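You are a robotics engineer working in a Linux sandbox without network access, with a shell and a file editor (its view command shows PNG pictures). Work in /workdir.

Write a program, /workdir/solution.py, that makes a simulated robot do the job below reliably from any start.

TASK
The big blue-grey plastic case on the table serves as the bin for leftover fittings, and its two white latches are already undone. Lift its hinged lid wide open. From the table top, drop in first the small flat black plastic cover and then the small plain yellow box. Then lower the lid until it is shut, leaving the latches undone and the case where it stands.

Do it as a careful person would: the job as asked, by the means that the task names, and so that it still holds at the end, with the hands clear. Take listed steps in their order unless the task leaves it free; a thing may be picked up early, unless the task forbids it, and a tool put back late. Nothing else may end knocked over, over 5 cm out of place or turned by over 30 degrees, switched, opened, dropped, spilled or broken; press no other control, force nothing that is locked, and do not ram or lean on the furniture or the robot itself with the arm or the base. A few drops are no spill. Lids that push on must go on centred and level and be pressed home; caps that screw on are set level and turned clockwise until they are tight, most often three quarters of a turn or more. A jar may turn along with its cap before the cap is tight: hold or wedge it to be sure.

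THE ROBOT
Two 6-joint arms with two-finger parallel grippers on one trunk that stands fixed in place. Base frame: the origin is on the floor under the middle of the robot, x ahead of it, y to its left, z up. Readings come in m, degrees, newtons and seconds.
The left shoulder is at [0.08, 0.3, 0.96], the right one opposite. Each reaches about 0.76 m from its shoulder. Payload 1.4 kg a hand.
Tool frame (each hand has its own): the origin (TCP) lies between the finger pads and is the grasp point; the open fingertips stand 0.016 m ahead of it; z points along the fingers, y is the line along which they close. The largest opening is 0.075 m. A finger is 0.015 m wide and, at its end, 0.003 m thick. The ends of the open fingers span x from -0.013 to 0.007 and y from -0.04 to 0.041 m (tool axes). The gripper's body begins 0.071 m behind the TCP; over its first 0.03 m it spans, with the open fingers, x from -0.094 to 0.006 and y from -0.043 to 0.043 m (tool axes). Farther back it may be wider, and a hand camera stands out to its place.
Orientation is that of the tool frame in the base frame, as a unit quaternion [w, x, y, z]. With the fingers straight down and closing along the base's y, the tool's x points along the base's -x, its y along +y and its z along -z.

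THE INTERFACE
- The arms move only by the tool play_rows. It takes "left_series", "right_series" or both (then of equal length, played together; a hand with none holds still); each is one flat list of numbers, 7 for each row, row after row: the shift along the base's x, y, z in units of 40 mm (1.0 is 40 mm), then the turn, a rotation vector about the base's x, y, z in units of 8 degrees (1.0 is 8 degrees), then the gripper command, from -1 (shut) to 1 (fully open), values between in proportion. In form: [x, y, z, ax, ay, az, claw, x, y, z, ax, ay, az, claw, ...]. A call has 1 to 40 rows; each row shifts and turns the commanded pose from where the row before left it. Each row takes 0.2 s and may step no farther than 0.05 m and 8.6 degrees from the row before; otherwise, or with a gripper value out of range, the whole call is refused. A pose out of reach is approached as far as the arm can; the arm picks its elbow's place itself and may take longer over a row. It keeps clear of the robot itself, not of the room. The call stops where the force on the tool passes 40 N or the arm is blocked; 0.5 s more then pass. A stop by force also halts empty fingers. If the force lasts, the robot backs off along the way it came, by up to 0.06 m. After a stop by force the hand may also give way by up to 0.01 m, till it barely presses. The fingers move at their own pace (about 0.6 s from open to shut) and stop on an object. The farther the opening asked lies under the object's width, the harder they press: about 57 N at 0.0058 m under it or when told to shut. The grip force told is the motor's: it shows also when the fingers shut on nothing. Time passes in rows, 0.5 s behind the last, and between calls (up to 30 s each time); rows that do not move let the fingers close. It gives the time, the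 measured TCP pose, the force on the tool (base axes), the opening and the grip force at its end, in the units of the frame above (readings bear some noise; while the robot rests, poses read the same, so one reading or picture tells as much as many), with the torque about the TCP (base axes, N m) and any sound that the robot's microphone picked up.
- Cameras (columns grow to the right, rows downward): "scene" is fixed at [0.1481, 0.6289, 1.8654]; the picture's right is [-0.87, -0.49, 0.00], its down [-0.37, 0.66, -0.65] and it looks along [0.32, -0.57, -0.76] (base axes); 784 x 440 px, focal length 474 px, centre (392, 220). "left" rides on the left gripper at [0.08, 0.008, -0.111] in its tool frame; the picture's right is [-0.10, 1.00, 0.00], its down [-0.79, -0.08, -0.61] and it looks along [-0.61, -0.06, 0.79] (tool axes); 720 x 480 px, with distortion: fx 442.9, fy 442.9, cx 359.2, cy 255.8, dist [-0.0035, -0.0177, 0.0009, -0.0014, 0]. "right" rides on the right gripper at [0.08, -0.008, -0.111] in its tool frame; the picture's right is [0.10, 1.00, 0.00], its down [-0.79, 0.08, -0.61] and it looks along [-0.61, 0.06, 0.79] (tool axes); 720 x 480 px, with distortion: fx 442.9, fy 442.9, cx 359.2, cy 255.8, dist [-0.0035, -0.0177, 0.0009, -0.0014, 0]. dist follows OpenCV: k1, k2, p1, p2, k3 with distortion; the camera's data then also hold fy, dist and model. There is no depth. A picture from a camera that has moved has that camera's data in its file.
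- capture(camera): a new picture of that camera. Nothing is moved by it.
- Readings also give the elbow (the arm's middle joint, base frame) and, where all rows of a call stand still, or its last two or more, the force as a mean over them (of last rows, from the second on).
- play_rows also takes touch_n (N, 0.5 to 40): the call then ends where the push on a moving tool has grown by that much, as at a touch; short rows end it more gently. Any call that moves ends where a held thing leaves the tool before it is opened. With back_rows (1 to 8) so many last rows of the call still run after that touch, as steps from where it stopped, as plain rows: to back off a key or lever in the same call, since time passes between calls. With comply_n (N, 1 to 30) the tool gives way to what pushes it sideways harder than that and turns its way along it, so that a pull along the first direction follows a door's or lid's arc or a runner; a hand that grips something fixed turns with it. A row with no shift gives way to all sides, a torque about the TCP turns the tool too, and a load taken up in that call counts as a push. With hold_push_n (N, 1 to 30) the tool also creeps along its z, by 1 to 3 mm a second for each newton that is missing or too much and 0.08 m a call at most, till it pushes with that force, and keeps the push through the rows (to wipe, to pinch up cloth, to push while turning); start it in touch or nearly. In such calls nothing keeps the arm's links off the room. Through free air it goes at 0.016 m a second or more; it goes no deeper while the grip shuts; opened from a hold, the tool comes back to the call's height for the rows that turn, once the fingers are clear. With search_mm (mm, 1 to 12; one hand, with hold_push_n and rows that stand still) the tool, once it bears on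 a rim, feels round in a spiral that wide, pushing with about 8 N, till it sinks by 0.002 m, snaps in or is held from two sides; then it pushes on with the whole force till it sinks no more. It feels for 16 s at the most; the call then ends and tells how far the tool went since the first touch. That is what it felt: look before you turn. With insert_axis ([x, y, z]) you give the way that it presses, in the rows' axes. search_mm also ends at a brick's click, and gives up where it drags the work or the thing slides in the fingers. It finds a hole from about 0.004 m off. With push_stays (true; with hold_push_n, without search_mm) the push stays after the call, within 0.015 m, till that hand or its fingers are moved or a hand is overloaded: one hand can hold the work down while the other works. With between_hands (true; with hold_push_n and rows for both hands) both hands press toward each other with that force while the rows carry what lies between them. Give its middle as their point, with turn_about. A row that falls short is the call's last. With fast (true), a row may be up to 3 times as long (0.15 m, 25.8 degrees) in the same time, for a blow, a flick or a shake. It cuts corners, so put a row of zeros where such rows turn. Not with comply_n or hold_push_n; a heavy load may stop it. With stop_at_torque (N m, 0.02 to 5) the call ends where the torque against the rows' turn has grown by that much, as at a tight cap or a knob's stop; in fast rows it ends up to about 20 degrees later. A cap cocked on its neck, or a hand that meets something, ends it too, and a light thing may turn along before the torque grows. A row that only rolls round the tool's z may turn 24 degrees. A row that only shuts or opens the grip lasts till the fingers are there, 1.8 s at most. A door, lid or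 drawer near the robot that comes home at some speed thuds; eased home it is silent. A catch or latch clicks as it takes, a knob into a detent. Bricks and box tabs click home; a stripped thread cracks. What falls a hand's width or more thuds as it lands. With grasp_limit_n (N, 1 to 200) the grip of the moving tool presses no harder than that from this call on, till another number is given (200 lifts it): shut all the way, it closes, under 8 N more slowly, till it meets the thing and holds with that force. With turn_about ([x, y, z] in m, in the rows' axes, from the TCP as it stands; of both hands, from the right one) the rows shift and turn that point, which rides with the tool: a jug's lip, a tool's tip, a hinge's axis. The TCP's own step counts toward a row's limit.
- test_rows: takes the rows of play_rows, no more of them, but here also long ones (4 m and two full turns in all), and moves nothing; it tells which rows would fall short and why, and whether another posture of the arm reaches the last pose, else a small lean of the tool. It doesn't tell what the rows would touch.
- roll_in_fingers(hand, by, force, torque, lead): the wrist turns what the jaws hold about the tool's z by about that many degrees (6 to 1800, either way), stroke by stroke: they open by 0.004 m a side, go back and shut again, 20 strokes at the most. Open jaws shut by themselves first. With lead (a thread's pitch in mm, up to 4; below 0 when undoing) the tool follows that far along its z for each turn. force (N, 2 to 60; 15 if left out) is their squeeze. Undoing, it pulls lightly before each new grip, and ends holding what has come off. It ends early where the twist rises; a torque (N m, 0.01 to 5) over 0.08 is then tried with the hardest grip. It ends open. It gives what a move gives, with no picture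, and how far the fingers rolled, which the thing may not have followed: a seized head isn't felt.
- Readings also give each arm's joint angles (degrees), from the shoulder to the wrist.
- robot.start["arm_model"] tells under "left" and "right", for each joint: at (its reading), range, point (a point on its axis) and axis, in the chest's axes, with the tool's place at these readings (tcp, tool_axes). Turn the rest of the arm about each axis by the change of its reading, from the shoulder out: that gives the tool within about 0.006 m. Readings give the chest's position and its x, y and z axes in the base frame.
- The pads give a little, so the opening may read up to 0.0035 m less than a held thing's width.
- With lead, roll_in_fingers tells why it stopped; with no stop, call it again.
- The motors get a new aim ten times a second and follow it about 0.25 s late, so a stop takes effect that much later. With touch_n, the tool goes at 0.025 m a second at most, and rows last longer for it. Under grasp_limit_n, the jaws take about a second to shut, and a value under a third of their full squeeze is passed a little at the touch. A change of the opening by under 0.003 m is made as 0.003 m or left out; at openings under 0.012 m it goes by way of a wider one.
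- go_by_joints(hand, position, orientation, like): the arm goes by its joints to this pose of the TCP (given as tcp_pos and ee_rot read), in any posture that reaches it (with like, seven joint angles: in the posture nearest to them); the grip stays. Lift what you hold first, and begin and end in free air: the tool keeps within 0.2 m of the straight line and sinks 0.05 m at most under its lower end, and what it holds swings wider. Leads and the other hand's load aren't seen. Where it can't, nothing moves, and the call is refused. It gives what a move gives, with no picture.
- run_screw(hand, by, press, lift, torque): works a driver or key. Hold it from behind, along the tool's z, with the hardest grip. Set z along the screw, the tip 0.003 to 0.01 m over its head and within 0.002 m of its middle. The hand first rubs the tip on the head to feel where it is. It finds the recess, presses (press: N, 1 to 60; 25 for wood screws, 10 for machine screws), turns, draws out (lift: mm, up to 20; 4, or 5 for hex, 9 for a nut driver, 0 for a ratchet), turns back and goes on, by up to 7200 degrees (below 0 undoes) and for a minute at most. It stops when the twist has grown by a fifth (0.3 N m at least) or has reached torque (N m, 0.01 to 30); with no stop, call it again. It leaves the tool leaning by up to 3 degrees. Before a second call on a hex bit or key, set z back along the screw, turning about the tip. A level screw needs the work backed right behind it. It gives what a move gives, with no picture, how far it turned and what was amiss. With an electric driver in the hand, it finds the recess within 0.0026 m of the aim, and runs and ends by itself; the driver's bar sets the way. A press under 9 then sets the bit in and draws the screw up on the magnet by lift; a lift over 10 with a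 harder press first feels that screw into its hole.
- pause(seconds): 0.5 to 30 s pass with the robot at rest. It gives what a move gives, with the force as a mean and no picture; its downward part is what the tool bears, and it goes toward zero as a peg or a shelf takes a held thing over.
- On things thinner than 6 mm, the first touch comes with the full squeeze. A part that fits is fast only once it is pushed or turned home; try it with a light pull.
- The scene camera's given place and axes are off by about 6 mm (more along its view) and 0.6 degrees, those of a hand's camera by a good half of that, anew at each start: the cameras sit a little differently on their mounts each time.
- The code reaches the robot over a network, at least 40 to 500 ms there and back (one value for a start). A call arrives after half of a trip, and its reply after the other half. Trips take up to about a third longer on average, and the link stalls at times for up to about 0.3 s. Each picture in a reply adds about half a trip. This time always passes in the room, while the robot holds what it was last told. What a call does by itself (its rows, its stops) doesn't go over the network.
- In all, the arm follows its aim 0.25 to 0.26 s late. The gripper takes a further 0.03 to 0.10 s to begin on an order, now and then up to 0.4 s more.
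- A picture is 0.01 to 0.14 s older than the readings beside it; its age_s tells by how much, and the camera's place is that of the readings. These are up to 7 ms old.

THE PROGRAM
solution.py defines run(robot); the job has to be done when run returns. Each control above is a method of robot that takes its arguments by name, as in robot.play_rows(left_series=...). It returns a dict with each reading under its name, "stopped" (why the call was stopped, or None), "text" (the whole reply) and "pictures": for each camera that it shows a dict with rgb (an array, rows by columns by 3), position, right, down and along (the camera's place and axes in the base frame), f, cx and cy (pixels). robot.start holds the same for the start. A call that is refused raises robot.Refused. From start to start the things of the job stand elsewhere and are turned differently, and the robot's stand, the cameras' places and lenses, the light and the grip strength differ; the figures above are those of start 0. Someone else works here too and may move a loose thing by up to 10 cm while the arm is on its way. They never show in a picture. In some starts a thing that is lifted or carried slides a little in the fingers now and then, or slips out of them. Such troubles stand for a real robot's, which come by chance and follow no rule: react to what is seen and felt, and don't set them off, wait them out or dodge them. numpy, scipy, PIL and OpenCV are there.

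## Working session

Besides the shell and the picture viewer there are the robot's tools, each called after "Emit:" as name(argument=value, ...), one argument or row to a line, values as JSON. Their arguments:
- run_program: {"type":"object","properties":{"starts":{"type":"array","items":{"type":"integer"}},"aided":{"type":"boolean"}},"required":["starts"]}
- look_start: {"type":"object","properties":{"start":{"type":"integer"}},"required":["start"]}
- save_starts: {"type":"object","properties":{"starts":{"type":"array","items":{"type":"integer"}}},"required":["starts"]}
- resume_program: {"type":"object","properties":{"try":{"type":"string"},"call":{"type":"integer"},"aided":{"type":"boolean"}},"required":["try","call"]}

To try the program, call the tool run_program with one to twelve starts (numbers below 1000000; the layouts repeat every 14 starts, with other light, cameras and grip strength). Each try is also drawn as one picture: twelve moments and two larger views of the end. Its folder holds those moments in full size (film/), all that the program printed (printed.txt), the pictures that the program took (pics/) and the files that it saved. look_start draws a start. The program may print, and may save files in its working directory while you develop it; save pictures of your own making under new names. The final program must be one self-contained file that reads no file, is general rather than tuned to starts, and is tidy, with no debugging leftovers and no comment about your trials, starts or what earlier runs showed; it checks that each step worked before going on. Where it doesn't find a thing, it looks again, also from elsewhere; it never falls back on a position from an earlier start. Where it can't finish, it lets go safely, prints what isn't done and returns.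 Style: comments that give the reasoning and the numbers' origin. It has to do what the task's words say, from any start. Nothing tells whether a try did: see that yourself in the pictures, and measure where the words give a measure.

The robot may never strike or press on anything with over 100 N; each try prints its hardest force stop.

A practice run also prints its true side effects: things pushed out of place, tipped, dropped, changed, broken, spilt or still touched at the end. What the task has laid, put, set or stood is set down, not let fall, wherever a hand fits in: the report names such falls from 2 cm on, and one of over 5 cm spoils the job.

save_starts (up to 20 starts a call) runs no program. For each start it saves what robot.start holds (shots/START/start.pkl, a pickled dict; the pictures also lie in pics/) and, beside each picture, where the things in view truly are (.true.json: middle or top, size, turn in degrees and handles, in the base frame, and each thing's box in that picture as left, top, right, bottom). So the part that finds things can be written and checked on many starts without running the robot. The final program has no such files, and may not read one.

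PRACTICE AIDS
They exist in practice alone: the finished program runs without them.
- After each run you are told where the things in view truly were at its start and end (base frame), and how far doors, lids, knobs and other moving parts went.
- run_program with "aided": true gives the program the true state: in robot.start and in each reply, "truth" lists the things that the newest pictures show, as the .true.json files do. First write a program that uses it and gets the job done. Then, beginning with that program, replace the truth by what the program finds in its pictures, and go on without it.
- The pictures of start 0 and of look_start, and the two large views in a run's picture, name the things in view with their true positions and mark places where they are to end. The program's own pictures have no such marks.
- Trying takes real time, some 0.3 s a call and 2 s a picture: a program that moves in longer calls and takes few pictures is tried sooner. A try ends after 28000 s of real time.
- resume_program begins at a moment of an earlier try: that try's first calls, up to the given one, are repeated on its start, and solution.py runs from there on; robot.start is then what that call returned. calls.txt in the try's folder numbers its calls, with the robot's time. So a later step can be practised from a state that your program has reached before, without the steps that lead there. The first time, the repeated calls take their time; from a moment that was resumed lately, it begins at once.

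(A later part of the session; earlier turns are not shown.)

```bash
cd /workdir; ls; ls dev runs; wc -l src/*; cat src/a_geom.py
```

```text
dev
old
pics
runs
shots
solution.py
src
start0
dev:
ba.py
cmap.py
devhooks.py
dim.pkl
err.py
feas.py
fit1.pkl
fit1.py
fit2.py
force.json
infos.pkl
kin.py
lib.py
mk.sh
mont.py
pnp1.py
show.py
t_plan.py
t_plan2.py
t_plan3.py
t_show.py
t_things.py
tab.py
tips.py
tips2.py
tips3.py
util.py
vis.py
x_cal.py
z.png
zoom.py

runs:
002_start8
003_start10
003_start15
003_start3
003_start5
003_start7
004_start8
005_start10
006_start10
007_start10
008_start10
008_start17
008_start5
008_start8
  200 src/a_geom.py
  330 src/b_vision.py
  183 src/c_plan.py
   74 src/d_arm.py
  302 src/e_job.py
 1089 total
import itertools
from collections import namedtuple
from functools import partial

import cv2
import numpy as np
from scipy.ndimage import map_coordinates
from scipy.spatial.transform import Rotation

# Lengths are in metres and angles in degrees, unless a comment says otherwise.
X, Y, Z = np.eye(3)


class Trouble(Exception):
    """A step failed in a way that the program cannot mend."""


# ---------------------------------------------------------------- geometry

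class Pose:
    """A rigid motion, or an array of them: a @ b chains two, and a(points) applies one."""

    def __init__(self, rot=np.eye(3), pos=(0, 0, 0)):
        self.rot, self.pos = np.asarray(rot, float), np.asarray(pos, float)
        if self.rot.shape[:-1] != self.pos.shape:
            self.pos = self.pos + np.zeros(self.rot.shape[:-1])
            self.rot = self.rot + np.zeros(self.pos.shape + (3,))

    def __getitem__(self, index):
        return Pose(self.rot[index], self.pos[index])

    def __matmul__(self, other):
        return Pose(self.rot @ other.rot, (self.rot @ other.pos[..., None])[..., 0] + self.pos)

    def __call__(self, points):
        pos = self.pos if np.ndim(points) == 1 else self.pos[..., None, :]
        return np.asarray(points) @ self.rot.swapaxes(-1, -2) + pos

    def inv(self):
        return Pose(self.rot.swapaxes(-1, -2)) @ Pose(pos=-self.pos)

    def moved(self, step):
        """Shifted by step[:3] and turned by step[3:] about its own origin, in the outer axes."""
        turned = Rotation.from_rotvec(step[..., 3:], degrees=True).as_matrix() @ self.rot
        return Pose(turned, self.pos + step[..., :3])

    def step_to(self, other):
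        turned = Rotation.from_matrix(other.rot @ self.rot.swapaxes(-1, -2)).as_rotvec(degrees=True)
        return np.concatenate([other.pos - self.pos, turned], -1)


def shift(x, y, z):
    return Pose(pos=np.stack(np.broadcast_arrays(x, y, z), -1))


def turn(axis, angle):
    cross, angle = np.cross(np.eye(3), axis), np.radians(angle)[..., None, None]
    return Pose(np.eye(3) + np.sin(angle) * cross + (1 - np.cos(angle)) * (cross @ cross))


def pointing(heading, lean, roll):
    """A tool that leans from straight down toward a compass heading, rolled about its own z."""
    return turn(Z, heading) @ turn(Y, 180 - lean) @ turn(Z, roll)


def yaw_of(pose):
    return np.degrees(np.arctan2(pose.rot[1, 0], pose.rot[0, 0]))


def combinations(*choices):
    """One flat array for each list of choices, which together hold every combination."""
    return [grid.ravel() for grid in np.meshgrid(*choices, indexing="ij")]


# Everything is modelled as boxes with rounded edges. A box is `marked` if it has the colour
# by which the thing is told from its surroundings.
Box = namedtuple("Box", "pose half radius marked")


def box(xs, ys, zs, radius=0.0, marked=False):
    spans = np.sort([xs, ys, zs])
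    return Box(shift(*spans.mean(1)), (spans[:, 1] - spans[:, 0]) / 2, radius, marked)


def placed(pose, boxes):
    return [b._replace(pose=pose @ b.pose) for b in boxes]


def corners(b):
    return b.pose(np.array(list(itertools.product((-1, 1), repeat=3))) * b.half)


def distances(boxes, points):
    """Each point's distance from the nearest box; below zero inside one."""
    columns = np.ascontiguousarray(points.reshape(-1, 3).T)
    nearest = np.inf
    for b in boxes:
        out = abs(b.pose.rot.T @ (columns - b.pose.pos[:, None])) - b.half[:, None]
        nearest = np.minimum(nearest, np.linalg.norm(np.maximum(out, 0), axis=0) + np.minimum(out.max(0), 0))
    return nearest.reshape(points.shape[:-1])


# ---------------------------------------------------------------- the things

TABLE = 0.88

Thing = namedtuple("Thing", "name colour rests radius contrast")
COVER = Thing("black cover", "black", ((0.04, 0.02, 0.008), (0.04, 0.008, 0.02)), 0.004, 0.6)
YELLOW_BOX = Thing("yellow box", "yellow",
                   ((0.021, 0.015, 0.039), (0.039, 0.021, 0.015), (0.039, 0.015, 0.021)), 0.002, 0.35)

HINGE = np.array([0, 0.148, 0.101])
WIDE_OPEN = 100


def lid_pose(angle):
    return shift(*HINGE) @ turn(X, -angle) @ shift(*-HINGE)


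def case_body():
    boxes = [box((-0.195, 0.195), (-0.1455, 0.1455), (0, 0.1), 0.006, True),
             box((-0.044, 0.044), (-0.146, -0.14), (0.026, 0.05))]
    undone = shift(0, -0.146, 0.074) @ turn(X, 80)
    for xs in ((-0.1325, -0.0865), (0.0865, 0.1325)):
        boxes += placed(undone, [box(xs, (-0.002, 0.002), (0, 0.063)),
                                 box(xs, (-0.022, 0.013), (0.059, 0.063), 0.001)])
    return boxes


def case_lid(angle):
    return placed(lid_pose(angle), [
        box((-0.1965, 0.1965), (-0.1465, 0.1455), (0.102, 0.1245), 0.006, True),
        box((-0.0415, 0.0415), (-0.163, -0.14), (0.109, 0.118), 0.004)])


CONTENTS = 0.025


def open_case():
    """The open case as obstacles: four walls round the layer of loose fittings, latches and lid."""
    walls = [box((side * 0.187, side * 0.195), (-0.1455, 0.1455), (0, 0.1)) for side in (-1, 1)]
    walls += [box((-0.195, 0.195), (side * 0.1375, side * 0.1455), (0, 0.1)) for side in (-1, 1)]
    return walls + case_body()[1:] + case_lid(WIDE_OPEN)


def layer(height):
    """The table with all that is lower than this on it."""
    return box((0, 2), (-2, 2), (0, TABLE + height))


# ---------------------------------------------------------------- the arms' build

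BASES = {"left": np.array([0.06, 0.3, 0.96]), "right": np.array([0.06, -0.3, 0.96])}
SHOULDER_OUT = 0.02
LINKS = np.array([0.264, 0.2522, 0.074])
WRIST_TO_TCP = np.array([0.0442, 0, 0.1663])
JOINT_LOW = np.array([-140, -85, 22, -71, -84, -114])
JOINT_HIGH = np.array([140, 115, 157, 99, 84, 114])
OPENING = 0.075


def arm_points(hand, q):
    """Shoulder, elbow, end of the forearm and wrist."""
    pitch = np.radians(np.cumsum(q[..., 1:4], -1))
    links = LINKS[:, None] * np.stack([np.sin(pitch), 0 * pitch, np.cos(pitch)], -1)
    return BASES[hand] + turn(Z, q[..., 0])(np.cumsum(np.insert(links, 0, SHOULDER_OUT * X, -2), -2))


def forward(hand, q):
    wrist = turn(Z, q[..., 0]) @ turn(Y, q[..., 1:4].sum(-1)) @ turn(X, -q[..., 4]) @ turn(Z, q[..., 5])
    return Pose(wrist.rot, arm_points(hand, q)[..., -1, :]) @ shift(*WRIST_TO_TCP)


def inverse(hand, pose):
    """Joint angles for a tool pose. Out of reach they come with a straight elbow."""
    x, y, z = np.moveaxis(pose(-WRIST_TO_TCP) - BASES[hand], -1, 0)
    heading = np.arctan2(y, x)
    tool = turn(Z, -np.degrees(heading)) @ pose
    ahead, aside, upward = np.moveaxis(tool.rot[..., 2], -1, 0)
    pitch, side = np.arctan2(ahead, upward) % (2 * np.pi), np.arcsin(np.clip(aside, -1, 1))
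    upper, fore, last = LINKS
    out, up = np.hypot(x, y) - SHOULDER_OUT - last * np.sin(pitch), z - last * np.cos(pitch)
    elbow = np.arccos(np.clip((out**2 + up**2 - upper**2 - fore**2) / (2 * upper * fore), -1, 1))
    shoulder = np.arctan2(out, up) - np.arctan2(fore * np.sin(elbow), upper + fore * np.cos(elbow))
    rest = (turn(X, np.degrees(side)) @ turn(Y, -np.degrees(pitch)) @ tool).rot
    roll = np.arctan2(rest[..., 1, 0], rest[..., 0, 0])
    return np.degrees(np.stack([heading, shoulder, elbow, pitch - shoulder - elbow, side, roll], -1))


def joint_room(q):
    return np.minimum(q - JOINT_LOW, JOINT_HIGH - q).min(-1)


FINGER = np.array([(0.016, -0.009, 0.003), (0, -0.014, 0.007), (-0.02, -0.028, 0.012),
                   (-0.04, -0.055, 0.017), (-0.062, -0.094, 0.023)])


def finger_points(opening, side):
    return np.array([(x, side * (opening / 2 + y), z) for z, back, thick in FINGER
                     for x in np.linspace(back, 0.007, 2 + int(-back / 0.02)) for y in (0, thick)])
```

```bash
cd /workdir; cat src/b_vision.py
```

```text
# ---------------------------------------------------------------- pictures

class View:
    """A picture, free of distortion, with its camera and the colour maps that tell things apart."""

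    def __init__(self, picture, name, q):
        self.name, self.q = name, q
        axes = np.array([picture["right"], picture["down"], picture["along"]]).T
        self.pose = self.told = Pose(Rotation.from_matrix(axes).as_matrix(), picture["position"])
        self.focal = np.array([picture["f"], picture.get("fy", picture["f"])])
        self.centre = np.array([picture["cx"], picture["cy"]]) - 0.5
        rgb = np.asarray(picture["rgb"])
        if "dist" in picture:
            lens = np.r_[np.c_[np.diag(self.focal), self.centre], [Z]]
            maps = cv2.initUndistortRectifyMap(lens, np.array(picture["dist"], float), None, lens,
                                               rgb.shape[1::-1], cv2.CV_32FC1)
            rgb = cv2.remap(rgb, *maps, cv2.INTER_LINEAR, borderMode=cv2.BORDER_REPLICATE)
        self.rgb = rgb
        self.free = np.pad(np.ones(np.subtract(rgb.shape[:2], 2), np.float32), 1)
        soft = cv2.GaussianBlur(rgb.astype(np.float32), (0, 0), 0.8) + 12
        red, green, blue = np.log(soft).transpose(2, 0, 1)
        tint = blue - red
        grey = (abs(tint) < 0.2) & (green > np.median(green))
        tint -= np.median(tint[grey]) if grey.any() else 0
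        self.maps = {"blue": np.clip(tint, -0.12, 0.3) / 0.25,
                     "yellow": np.clip(np.minimum(red, green) - blue - 0.2, 0, 0.8) / 0.8,
                     "black": (np.min([red, green, blue], 0) - 2 * np.max([red, green, blue], 0)) / 0.6}

    def pixels(self, in_camera):
        return in_camera[..., :2] / np.maximum(in_camera[..., 2:], 1e-3) * self.focal + self.centre

    def project(self, points):
        return self.pixels(self.pose.inv()(points))

    def hide(self, points, border=6):
        if self.pose.inv()(points)[:, 2].max() < 0.02:
            return
        hull = cv2.convexHull(np.clip(self.project(points), -5e3, 5e3).astype(np.int32))
        cv2.fillConvexPoly(self.free, hull, 0)
        cv2.polylines(self.free, [hull], True, 0, 2 * border)


def sample(image, pixels):
    return map_coordinates(image, [pixels[..., 1], pixels[..., 0]], order=1, mode="nearest")


def ray_depths(boxes, eye, targets):
    """For each box, how far along each ray (1 is at its target) the ray enters it."""
    depths = []
    for b in boxes:
        start, way = b.pose.inv()(eye), (targets - eye) @ b.pose.rot + 1e-12
        half = b.half - 0.3 * b.radius
        ends = np.array([(-half - start) / way, (half - start) / way])
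        enter, leave = ends.min(0).max(-1), ends.max(0).min(-1)
        depths.append(np.where((0 < enter) & (enter < leave), enter, np.inf))
    return np.array(depths)


def outline(boxes, eye, spacing):
    """Points on the visible borders of the marked boxes, and the way to the marked side."""
    points, normals, owners = [], [], []
    for index, b in enumerate(boxes):
        seen_from, core = b.pose.inv()(eye), b.half - b.radius
        for along, signs in itertools.product(range(3), itertools.product((-1, 1), repeat=2)):
            across = [(along + 1) % 3, (along + 2) % 3]
            facing = signs * seen_from[across] > b.half[across]
            count = int(2 * core[along] / spacing + 0.5)
            if facing.sum() != 1 or not count:
                continue
            edge = np.zeros((count, 3))
            edge[:, along] = np.linspace(-1, 1, 2 * count + 1)[1::2] * core[along]
            edge[:, across] = signs * core[across]
            out = np.cross(edge[0] - seen_from, np.eye(3)[along])
            out *= np.sign(out[across] @ signs) / np.linalg.norm(out)
            points += list(b.pose(edge + b.radius * out))
            normals += [b.pose.rot @ out] * count
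            owners += [index] * count
    points, normals, owners = np.array(points), np.array(normals), np.array(owners)
    marked = np.array([b.marked for b in boxes] + [False])
    inner, outer = (np.r_[ray_depths(boxes, eye, points + side * normals), [np.full(len(points), 1e9)]]
                    for side in (-0.002, 0.002))
    keep = (inner.argmin(0) == owners) & (marked[outer.argmin(0)] != marked[owners]) & (outer.min(0) > 0.9)
    return points[keep], (normals * np.where(marked[owners], -1, 1)[:, None])[keep]


FINGER_OUTLINE = 1e-3 * np.array([(5.5, 18.4, -36.1), (6.1, 7.3, -10.9), (5.3, 3.3, 16.5),
                                  (7.1, -0.4, 11.9), (-4.2, -0.6, 11.9), (-34.1, -0.1, -26.9)])


def finger_outline(opening, eye, spacing):
    points, inward = [], []
    for side in (-1, 1):
        bends = (FINGER_OUTLINE + opening / 2 * Y) * (1, side, 1)
        for a, b in zip(bends, bends[1:]):
            count = max(3, int(np.linalg.norm(b - a) / spacing))
            normal = np.cross(b - a, a - eye)
            points += list(np.linspace(a, b, count + 2)[1:-1])
            inward += [normal * np.sign(normal @ (bends.mean(0) - a)) / np.linalg.norm(normal)] * count
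    return np.array(points), np.array(inward)


def projected_outline(view, shape, pose, spacing):
    points, inward = shape(pose.inv()(view.pose.pos), spacing)
    ahead = (view.pose.inv() @ pose)(points)[:, 2] > 0.03
    points, inward = points[ahead], inward[ahead]
    pixels = view.project(pose(points))
    inward = view.project(pose(points + 1e-3 * inward)) - pixels
    return points, pixels, inward / (np.linalg.norm(inward, axis=1, keepdims=True) + 1e-9)


Fit = namedtuple("Fit", "pose matches share weight")
NUDGES = np.diag([1e-4] * 3 + [1e-2] * 3)


def refine(view, colour, shape, pose, expected, spread, spacing):
    """Pull the outline onto the picture's edges by Gauss-Newton steps, in a narrowing band."""
    for band in (12, 9, 7, 5, 3, 3):
        points, pixels, inward = projected_outline(view, shape, pose, spacing)
        if len(points) < 8:
            return Fit(pose, 0, 0, None)
        offsets = np.arange(-band - 2, band + 2.1, 0.5)
        lines = pixels[:, None] + offsets[:, None] * inward[:, None]
        sideways = inward[:, None, ::-1] * (1.5, -1.5)
        profile = np.mean([sample(view.maps[colour], lines + k * sideways) for k in (-1, 0, 1)], 0)
        free = sample(view.free, lines) > 0.99
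        free = free[:, 8:] & free[:, :-8]
        rise, offsets = (profile[:, 8:] - profile[:, :-8]) * free, offsets[4:-4]
        peak = offsets[(rise * (1 - 0.3 * (offsets / band) ** 2)).argmax(1)]
        rise *= abs(offsets - peak[:, None]) <= 2
        strength = rise.max(1)
        crest = np.maximum(rise - 0.7 * strength[:, None], 1e-9)
        miss = crest @ offsets / crest.sum(1)
        slopes = ((view.project(pose.moved(NUDGES)(points)) - pixels) * inward).sum(2).T / NUDGES.sum(1)
        step, pull = np.zeros(6), np.linalg.inv(spread)
        for _ in range(4):
            trust = np.clip((strength - 0.08) / 0.25, 0, 1) / 2.5**2
            trust /= (1 + ((miss - slopes @ step) / (0.4 * band)) ** 2) ** 2
            weight = slopes.T * trust @ slopes
            step = np.linalg.solve(weight + pull, slopes.T @ (trust * miss) + pull @ pose.step_to(expected))
        pose = pose.moved(step)
    seen = free[:, len(offsets) // 2]
    matches = int((seen & (strength > 0.15) & (abs(miss - slopes @ step) < 2)).sum())
    view.debug = (pixels[seen], ((strength > 0.15) & (abs(miss - slopes @ step) < 2))[seen])  #DBG
    return Fit(pose, matches, matches / max(seen.sum(), 1), weight)


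def fit_outline(view, colour, shape, expected, spread, spacing, tries=5):
    """The pose near `expected` (covariance `spread`) in which the boxes best explain the picture."""
    points, _, inward = projected_outline(view, shape, expected, 2 * spacing)
    starts = [expected]
    if len(points) and tries:
        steps = np.random.default_rng(0).multivariate_normal(np.zeros(6), 1.5 * spread, 4000)
        pixels = view.project(expected.moved(steps)(points))
        soft = cv2.GaussianBlur(view.maps[colour], (0, 0), 3)
        inside, outside = pixels + 7 * inward, pixels - 7 * inward
        free = sample(view.free, inside) * sample(view.free, outside) > 0.99
        score = (np.minimum(sample(soft, inside) - sample(soft, outside), 1) * free).sum(1)
        for _ in range(tries):
            best = score.argmax()
            starts.append(expected.moved(steps[best]))
            score[np.linalg.norm(pixels - pixels[best], axis=2).mean(1) < 8] = -np.inf
    fits = [refine(view, colour, shape, start, expected, spread, spacing) for start in starts]
    best = max(fits, key=lambda fit: fit.matches)
    return refine(view, colour, shape, best.pose, expected, spread, spacing)


GRID = 0.005
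GRID_X, GRID_Y = np.arange(0.15, 1.0, GRID), np.arange(-0.55, 0.65, GRID)


def from_above(view, colour, height):
    """A colour map as it would look from straight above if all of it lay at this height."""
    points = np.stack([*np.meshgrid(GRID_X, GRID_Y), np.full((len(GRID_Y), len(GRID_X)), height)], -1)
    pixels = view.project(points)
    return points, sample(view.maps[colour], pixels), sample(view.free, pixels) > 0.99


def rectangle(half, yaw, grow, reach):
    cells = np.arange(-round(reach / GRID), round(reach / GRID) + 1) * GRID
    points = turn(Z, -yaw)(np.stack([*np.meshgrid(cells, cells), np.zeros((len(cells),) * 2)], -1))
    return (abs(points[..., :2]) <= np.array(half) + grow).all(-1).astype(np.float32)


def spot_case(view):
    """A first guess of the case's pose: the blue patch most like its lid."""
    points, blue, free = from_above(view, "blue", TABLE + 0.1)
    blue = np.where(free, np.clip(2 * blue - 1, -1, 1), 0).astype(np.float32)
    guesses = []
    for yaw in range(0, 180, 5):
        lid, around = (rectangle((0.195, 0.145), yaw, grow, 0.3) for grow in (0, 0.04))
        score = cv2.filter2D(blue, -1, 2 * lid - around, borderType=cv2.BORDER_CONSTANT)
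        middle = points.reshape(-1, 3)[score.argmax()] * (1, 1, 0) + TABLE * Z
        faces_robot = turn(Z, yaw)(Y) @ (middle - BASES["right"]) > 0
        guesses.append((score.max(), shift(*middle) @ turn(Z, yaw if faces_robot else yaw - 180)))
    return max(guesses, key=lambda guess: guess[0])[1]


def contrasts(view, colour, poses, half):
    """For boxes in these poses, the colour just inside their silhouettes less that just outside."""
    middle = view.project(poses.pos)[..., None, :]
    arms = (view.project(poses(np.diag(half))) - view.project(poses(-np.diag(half)))) / 2
    sides = np.sign(arms[..., None, 0] * arms[..., None, :, 1] - arms[..., None, 1] * arms[..., None, :, 0]) @ arms
    rim = np.concatenate([sign * sides + part * arms for sign in (-1, 1) for part in (-0.6, 0, 0.6)], -2)
    inside, outside = middle + 0.75 * rim, middle + 1.25 * rim
    free = sample(view.free, inside) * sample(view.free, outside) > 0.99
    rise = np.minimum(sample(view.maps[colour], inside) - sample(view.maps[colour], outside), 1)
    length = np.tile(np.linalg.norm(arms, axis=-1), 6)
    return (np.where(free, rise, 0.1) * length).sum(-1) / length.sum(-1)


Sighting = namedtuple("Sighting", "sure score box")


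def spot_thing(view, thing, scenery):
    """The best match for the thing at rest on the table, or None if nothing looks like it."""
    guesses = []
    for half in map(np.array, thing.rests):
        points, shade, free = from_above(view, thing.colour, TABLE + half[2])
        points = points[free & (shade - cv2.blur(shade, (21, 21)) > 0.25)]
        points = points[ray_depths(scenery, view.pose.pos, points).min(0) > 1]
        if not len(points):
            continue
        index, yaw = combinations(range(len(points)), range(0, 180, 15))
        poses = Pose(pos=points[index]) @ turn(Z, yaw)
        score = contrasts(view, thing.colour, poses, half)
        for _ in range(3):
            best = score.argmax()
            if score[best] > 0.7 * thing.contrast:
                guesses.append((score[best], Box(poses[best], half, thing.radius, True)))
            score[np.linalg.norm(poses.pos - poses.pos[best], axis=1) < 0.04] = -np.inf
    sightings = [examine(view, thing, guess) for _, guess in sorted(guesses, key=lambda pair: -pair[0])[:5]]
    return max(sightings, key=lambda seen: (seen.sure, seen.score), default=None)


def examine(view, thing, guess):
    """Fit the thing's outline near a guess, and judge whether that really is the thing."""
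    shape = partial(outline, [guess._replace(pose=Pose())])
    spread = np.diag([0.006, 0.006, 0.004, 0.7, 0.7, 12]) ** 2
    fit = fit_outline(view, thing.colour, shape, guess.pose, spread, 0.003, tries=3)
    whole = fit.matches / len(projected_outline(view, shape, fit.pose, 0.003)[0])
    contrast = contrasts(view, thing.colour, fit.pose, guess.half)
    note("   cand", thing.name, guess.half * 1e3, fit.pose.pos * 1e3, round(yaw_of(fit.pose)), fit.matches, round(fit.share, 2), round(whole, 2), round(contrast, 2))  #DBG
    view.fits = getattr(view, "fits", []) + [(whole + contrast, view.debug)]  #DBG
    return Sighting(whole >= 0.75 and contrast >= thing.contrast, whole + contrast,
                    guess._replace(pose=Pose(pos=fit.pose.pos) @ turn(Z, yaw_of(fit.pose))))


# ---------------------------------------------------------------- what is where

class Estimate:
    """A Kalman filter over the case's place and the errors of the arms and cameras."""

    CASE = slice(0, 3)
    MOUNT = {"scene": slice(3, 9), "left": slice(9, 15), "right": slice(15, 21)}
    JOINTS = {"left": slice(21, 27), "right": slice(27, 33)}

    def __init__(self):
        hand_camera = [0.0022] * 3 + [0.35] * 3
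        self.sigma = np.array([0.025, 0.025, 4] + [0.006] * 3 + [0.6] * 3 + hand_camera * 2
                              + [1, 1.5, 1.5, 2.5, 2.5, 2.5] * 2)
        self.state, self.spread = np.zeros(33), np.diag(self.sigma**2)

    def restart_case(self, pose):
        self.state[self.CASE] = *pose.pos[:2], yaw_of(pose)
        self.spread[self.CASE] = self.spread[:, self.CASE] = 0
        self.spread[self.CASE, self.CASE] = np.diag(self.sigma[self.CASE] ** 2)

    def case(self, state=None):
        x, y, yaw = (self.state if state is None else state)[self.CASE]
        return shift(x, y, TABLE) @ turn(Z, yaw)

    def offsets(self, hand):
        return self.state[self.JOINTS[hand]]

    def loosen_case(self):
        """Working the lid may have nudged the case."""
        self.spread[self.CASE, self.CASE] += np.diag([0.003, 0.003, 0.8]) ** 2

    def camera(self, view, state):
        pose = view.told @ Pose().moved(state[self.MOUNT[view.name]])
        if view.name in self.JOINTS:
            true = forward(view.name, view.q + state[self.JOINTS[view.name]])
            pose = true @ forward(view.name, view.q).inv() @ pose
        return pose

    def correct(self, view):
        view.pose = self.camera(view, self.state)

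    def learn(self, view, colour, shapes, where, spacing):
        """Fit shapes that the state puts at where(state), and correct the state by the best fit.

        Returns that shape's key, or None if none of them fits."""
        self.correct(view)
        expected = where(self.state)

        def apparent(state):
            return expected.step_to(view.pose @ self.camera(view, state).inv() @ where(state))

        slopes = np.array([apparent(self.state + n) / n.sum() for n in np.diag(self.sigma / 100)]).T
        spread = slopes @ self.spread @ slopes.T + np.diag([0.001] * 3 + [0.15] * 3) ** 2
        fits = {key: fit_outline(view, colour, shape, expected, spread, spacing, 5 if len(shapes) == 1 else 1)
                for key, shape in shapes.items()}
        best = max(fits, key=lambda key: fits[key].matches * fits[key].share)
        fit = fits[best]
        note("   fits", view.name, colour, {round(float(k), 1): (f.matches, round(float(f.share), 2)) for k, f in fits.items()})  #DBG
        refine(view, colour, shapes[best], fit.pose, expected, spread, spacing)  #DBG
        if fit.matches < 40 or fit.share < 0.55:
            return None
        gain = self.spread @ slopes.T @ np.linalg.inv(spread)
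        remaining = np.linalg.inv(np.linalg.inv(spread) + fit.weight)
        self.state += gain @ expected.step_to(fit.pose)
        self.spread -= gain @ (spread - remaining) @ gain.T
        self.correct(view)
        return best

    def see_fingers(self, view, opening):
        def tool(state):
            return forward(view.name, view.q + state[self.JOINTS[view.name]])

        return self.learn(view, "black", {opening: partial(finger_outline, opening)}, tool, 0.003) is not None

    def see_case(self, view, lid_angles):
        if view.name in self.JOINTS:
            self.spread[self.JOINTS[view.name], self.JOINTS[view.name]] += 0.2**2 * np.eye(6)
        self.spread[self.CASE, self.CASE] += np.diag([0.0005, 0.0005, 0.1]) ** 2
        spacing = 7 * np.linalg.norm(self.case().pos - view.pose.pos) / view.focal[0]
        shapes = {angle: partial(outline, case_body() + case_lid(angle)) for angle in lid_angles}
        return self.learn(view, "blue", shapes, self.case, spacing)
```

```bash
cd /workdir; cat src/c_plan.py src/d_arm.py
```

```text
# ---------------------------------------------------------------- planning

CAMERA = np.array([0.08, 0, -0.111])
SIGHT = np.array([-0.37, 0, 0.93])
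FINGERTIP = 0.016
TRAVEL = 0.125


def hand_points(opening):
    """Points on the surface of fingers, gripper body and camera, in the tool's axes."""
    body = itertools.product(np.linspace(-0.094, 0.006, 5), (-0.045, 0, 0.045), (-0.071, -0.1))
    camera = CAMERA + 0.02 * np.r_[np.eye(3), -np.eye(3), [(-1.5, 0, 0), (-3, 0, 0)]]
    return np.vstack([finger_points(opening, -1), finger_points(opening, 1), list(body), camera])


def surface(b):
    """Points on a box: its corners and the middles of its edges and faces."""
    return b.pose(np.array(list(itertools.product((-1, 0, 1), repeat=3))) * b.half)


def link_ends(hand, q):
    return np.concatenate([arm_points(hand, q), forward(hand, q)([(-0.044, 0, -0.12)])], -2)


def arm_parts(hand, q, opening, from_own_camera):
    """Clouds of points whose convex hulls cover the arm in a picture."""
    tool = forward(hand, q)
    parts = [tool(finger_points(opening, side)) for side in (-1, 1)]
    if from_own_camera:
        return parts + [tool(corners(box((-0.09, 0.009), (-0.065, 0.065), (-0.085, -0.06))))]
    ends, ball = link_ends(hand, q), 0.05 * np.r_[np.eye(3), -np.eye(3)]
    return [tool(hand_points(opening))] + [np.r_[a + ball, b + ball] for a, b in zip(ends, ends[1:])]


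def clearance(hand, q, points, obstacles):
    """The least distance from the obstacles of the arm's links and of these points of the tool."""
    ends = link_ends(hand, q)
    links = np.concatenate(np.linspace(ends[..., 1:-1, :], ends[..., 2:, :], 7), -2)
    return np.minimum(distances(obstacles, forward(hand, q)(points)).min(-1),
                      distances(obstacles, links).min(-1) - 0.045)


def between(start, end, step):
    """Joint angles on the way from start to end, so many degrees apart at most."""
    return np.linspace(start, end, int(abs(end - start).max() / step) + 2)[1:]


def straight(start, end):
    """Poses on the straight way from start to end, 1 cm and 3 degrees apart at most."""
    step = start.step_to(end)
    count = int(max(np.linalg.norm(step[:3]) / 0.01, np.linalg.norm(step[3:]) / 3)) + 1
    return start.moved(np.linspace(0 * step, step, count + 1)[1:])


def route(hand, start, end, points, obstacles):
    """Joint angles to pass on a free way from start to end: direct, or round by one more place."""
    wanted = min(0.02, *clearance(hand, np.array([start, end]), points, obstacles)) - 0.003
    if clearance(hand, between(start, end, 2), points, obstacles).min() >= wanted:
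        return [end]
    rng = np.random.default_rng(0)
    count = 3000
    vias = (start + (end - start) * rng.uniform(0, 1, (count, 1))
            + rng.normal(0, 1, (count, 6)) * rng.uniform(3, 30, (count, 1)))
    vias = vias[joint_room(vias) > 0]
    vias = vias[clearance(hand, vias, points, obstacles) >= wanted]
    detour = np.linalg.norm(vias - start, axis=1) + np.linalg.norm(vias - end, axis=1)
    for via in vias[detour.argsort()]:
        path = np.r_[between(start, via, 2), between(via, end, 2)]
        if clearance(hand, path, points, obstacles).min() >= wanted:
            return [via, end]
    raise Trouble(f"there is no free way for the {hand} arm")


def raised(hand, q, points):
    """The arm swung up about its shoulder alone, until these points are at the height of travel."""
    for _ in range(3):
        tool = forward(hand, q)
        lacking = np.maximum(TABLE + TRAVEL - tool(points)[..., 2].min(-1), 0)
        reach = np.linalg.norm((tool.pos - BASES[hand])[..., :2], axis=-1)
        q = q - np.degrees(lacking / reach)[..., None] * np.eye(6)[1]
    return q


def way_out(hand, poses, back, points):
    """Joint angles from each pose back along the fingers, and then up to the height of travel."""
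    near = [inverse(hand, poses @ shift(0, 0, -part * back)) for part in (0, 0.5, 1)]
    return np.stack(near + list(np.linspace(near[-1], raised(hand, near[-1], points), 5)[1:]), -2)


def tightness(hand, ways, points, obstacles):
    """A cost, in metres, for ways that pass near obstacles or joint limits; over 1 if too near."""
    room = joint_room(ways).min(-1)
    free = np.zeros(len(ways))
    free[room > -5] = clearance(hand, ways[room > -5], points, obstacles).min(-1)
    cost = 2 * np.maximum(0.022 - free, 0) + 0.002 * np.maximum(5 - room, 0)
    return cost + (free < 0.005) + (room < 0)


def cheapest(cost, low, high, count):
    """Random search in a box of parameters, each round nearer to the best of the round before."""
    rng = np.random.default_rng(0)
    trials = rng.uniform(low, high, (count, len(low)))
    for scale in (0.12, 0.08, 0.05, 0.03):
        elite = trials[cost(trials).argsort()[:6]]
        nearby = np.repeat(elite, 25, 0) + scale * np.subtract(high, low) * rng.normal(size=(150, len(low)))
        trials = np.clip(np.r_[elite, nearby], low, high)
    return trials[[cost(trials).argmin()]]


def wrist_turns(hand, targets, lean, side, roll):
    """Tool orientations by the wrist's own three turns, for an arm that points at the targets."""
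    x, y, _ = np.moveaxis(targets - BASES[hand], -1, 0)
    return pointing(np.degrees(np.arctan2(y, x)), lean, 0) @ turn(X, side) @ turn(Z, roll)


def viewpoint(hand, target, obstacles, rng):
    """A cost and joint angles from which the hand's camera sees the target, clear of its fingers."""
    lean, side, roll, distance = rng.uniform((0, -40, -90, 0.24), (60, 40, 90, 0.32), (1500, 4)).T
    tools = wrist_turns(hand, target, lean, side, roll)
    sight = tools(SIGHT)
    eyes = target - distance[:, None] * sight
    q = inverse(hand, Pose(tools.rot, eyes - tools(CAMERA)))
    fine = joint_room(q) > 3
    fine &= clearance(hand, q, hand_points(OPENING), obstacles + [layer(0.1)]) > 0.02
    blocked = sum(ray_depths(obstacles, target + aside, eyes).min(0) < 1 for aside in 0.03 * np.r_[[X, Y, -X, -Y]])
    elevation = np.degrees(np.arcsin(-sight[:, 2]))
    cost = np.where(fine, abs(elevation - 70) + 0.1 * (abs(side) + abs(roll)) + 20 * blocked, np.inf)
    cost += rng.uniform(0, 10, len(cost))
    return cost.min(), q[cost.argmin()]


Grasp = namedtuple("Grasp", "cost hand pose width way")
Spot = namedtuple("Spot", "cost way middle")
PINCH = np.array([-0.003, 0, 0.008])
SLACK = 0.026
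RELEASE = 0.016


def grasps(hand, thing, obstacles):
    """For each pair of sides of a box on the table and each way round, this hand's best pinch."""
    found = []
    for yaw in (0, 90, 180, 270):
        length, width, height = 2 * abs(turn(Z, yaw)(thing.half))
        if width + SLACK > OPENING:
            continue
        points = hand_points(width + SLACK)

        def plan(trials):
            tilt, side, twist, along = trials.T
            poses = (thing.pose @ turn(Z, yaw) @ shift(along, 0, max(height / 2 - 0.028, 0))
                     @ turn(Z, twist) @ turn(X, side) @ pointing(0, tilt, 0) @ shift(*-PINCH))
            tips = poses(points)[..., 2].min(-1) - (thing.pose.pos[2] - height / 2)
            poses = shift(0, 0, np.maximum(0.002 - tips, 0)) @ poses
            back = FINGERTIP + 0.015 - poses.inv()(corners(thing))[..., 2].min(-1)
            ways = way_out(hand, poses, np.minimum(back, 0.06), points)
            cost = tightness(hand, ways, points, obstacles) + abs(trials) @ (0.0002, 0.003, 0.001, 0.6)
            cost += poses(points[points[:, 2] < -0.03])[..., 2].min(-1) < TABLE + 0.012
            return cost, poses, ways

        limits = np.array([65, 10, 12, max(length / 2 - 0.016, 0)])
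        cost, poses, ways = plan(cheapest(lambda trials: plan(trials)[0], -limits, limits, 500))
        if cost[0] < 1:
            found.append(Grasp(cost[0], hand, poses[0], width, ways[0]))
    return found


def spot_in_case(hand, held, width, case, obstacles):
    """Where in the case to let go of a box held like this, so that it has the least way to fall."""
    points = np.vstack([hand_points(width + RELEASE), surface(held)])

    def plan(trials):
        u, v, lean, side, roll, gap = trials.T
        targets = case(np.c_[u, v, 0 * u])
        tools = Pose(wrist_turns(hand, targets, lean, side, roll).rot, targets)
        tools = shift(0, 0, TABLE + CONTENTS + 0.003 + gap - tools(points)[..., 2].min(-1)) @ tools
        middles, ways = tools(held.pose.pos), way_out(hand, tools, 0.035, points)
        fall = middles[:, 2] - TABLE - CONTENTS - held.half.min()
        return fall + tightness(hand, ways, points, obstacles), ways, middles

    low, high = (-0.14, -0.09, -10, -55, -115, 0), (0.14, 0.09, 65, 55, 115, 0.06)
    return Spot(*(each[0] for each in plan(cheapest(lambda trials: plan(trials)[0], low, high, 2000))))


# ---------------------------------------------------------------- moving

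class Stopped(Trouble):
    """A move ended before its last row."""


class Arm:
    def __init__(self, robot, estimate, hand):
        self.robot, self.estimate, self.hand = robot, estimate, hand
        self.read(robot.start)
        self.aim = self.told
        self.grip = OPENING

    def read(self, reply):
        w, *xyz = reply[self.hand + "_ee_rot"]
        self.told = Pose(Rotation.from_quat([*xyz, w]).as_matrix(), reply[self.hand + "_tcp_pos"])
        self.q = inverse(self.hand, self.told)
        self.opening = reply[self.hand + "_width"]
        self.force = np.array(reply[self.hand + "_wrist_force"])  #DBG

    def angles(self):
        """The true joint angles, as far as they are known."""
        return self.q + self.estimate.offsets(self.hand)

    def pose(self):
        return forward(self.hand, self.angles())

    def play(self, aims, pace=0.045, **options):
        """Send the motors through these joint readings, at `pace` metres a row at the most."""
        rows = []
        for q in aims:
            step = self.aim.step_to(forward(self.hand, q))
            self.aim = self.aim.moved(step)
            count = int(max(np.linalg.norm(step[:3]) / pace, np.linalg.norm(step[3:]) / min(8, 400 * pace))) + 1
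            rows += [[*step[:3] / count / 0.04, *step[3:] / count / 8, 2 * self.grip / OPENING - 1]] * count
        for first in range(0, len(rows), 40):
            series = np.ravel(rows[first:first + 40]).tolist()
            reply = self.robot.play_rows(**{self.hand + "_series": series}, **options)
            q0 = self.q  #DBG
            self.read(reply)
            if first + 40 >= len(rows): LAG.append((self.hand, q0, [np.array(a) for a in aims], self.q, self.force, self.grip))  #DBG
            if reply["stopped"] or "out of reach" in reply["text"]:
                note("STOP", reply["text"])  #DBG
                self.aim = self.told
                raise Stopped(f"the {self.hand} arm was stopped: {reply['stopped'] or 'out of reach'}")

    def set_grip(self, opening, **options):
        self.grip = np.clip(opening, 0, OPENING)
        self.play([inverse(self.hand, self.aim)] * 3, **options)

    def follow(self, path, **options):
        """Move through these true joint angles."""
        if joint_room(np.array(path)).min() < -4:
            raise Trouble(f"the {self.hand} arm cannot reach where it has to")
        self.play(np.array(path) - self.estimate.offsets(self.hand), **options)

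    def swing(self, stops, step=5, **options):
        """Move from each of these joint angles to the next with all joints in step."""
        stops = [self.angles(), *stops]
        self.follow(np.concatenate([between(a, b, step) for a, b in zip(stops, stops[1:])]), **options)

    def slide(self, goal, **options):
        """Move the tool along a straight line."""
        self.follow(inverse(self.hand, straight(self.pose(), goal)), **options)

    def settle(self, goal, tolerance=0.0015):
        """Friction leaves each joint short of its aim: ask for what is missing on top."""
        for _ in range(4):
            if np.linalg.norm(self.pose().pos - goal.pos) < tolerance:
                break
            self.play([inverse(self.hand, self.aim) + inverse(self.hand, goal) - self.angles()], pace=0.01)
            note("   settle", mm(goal.step_to(self.pose())), self.force)  #DBG
```

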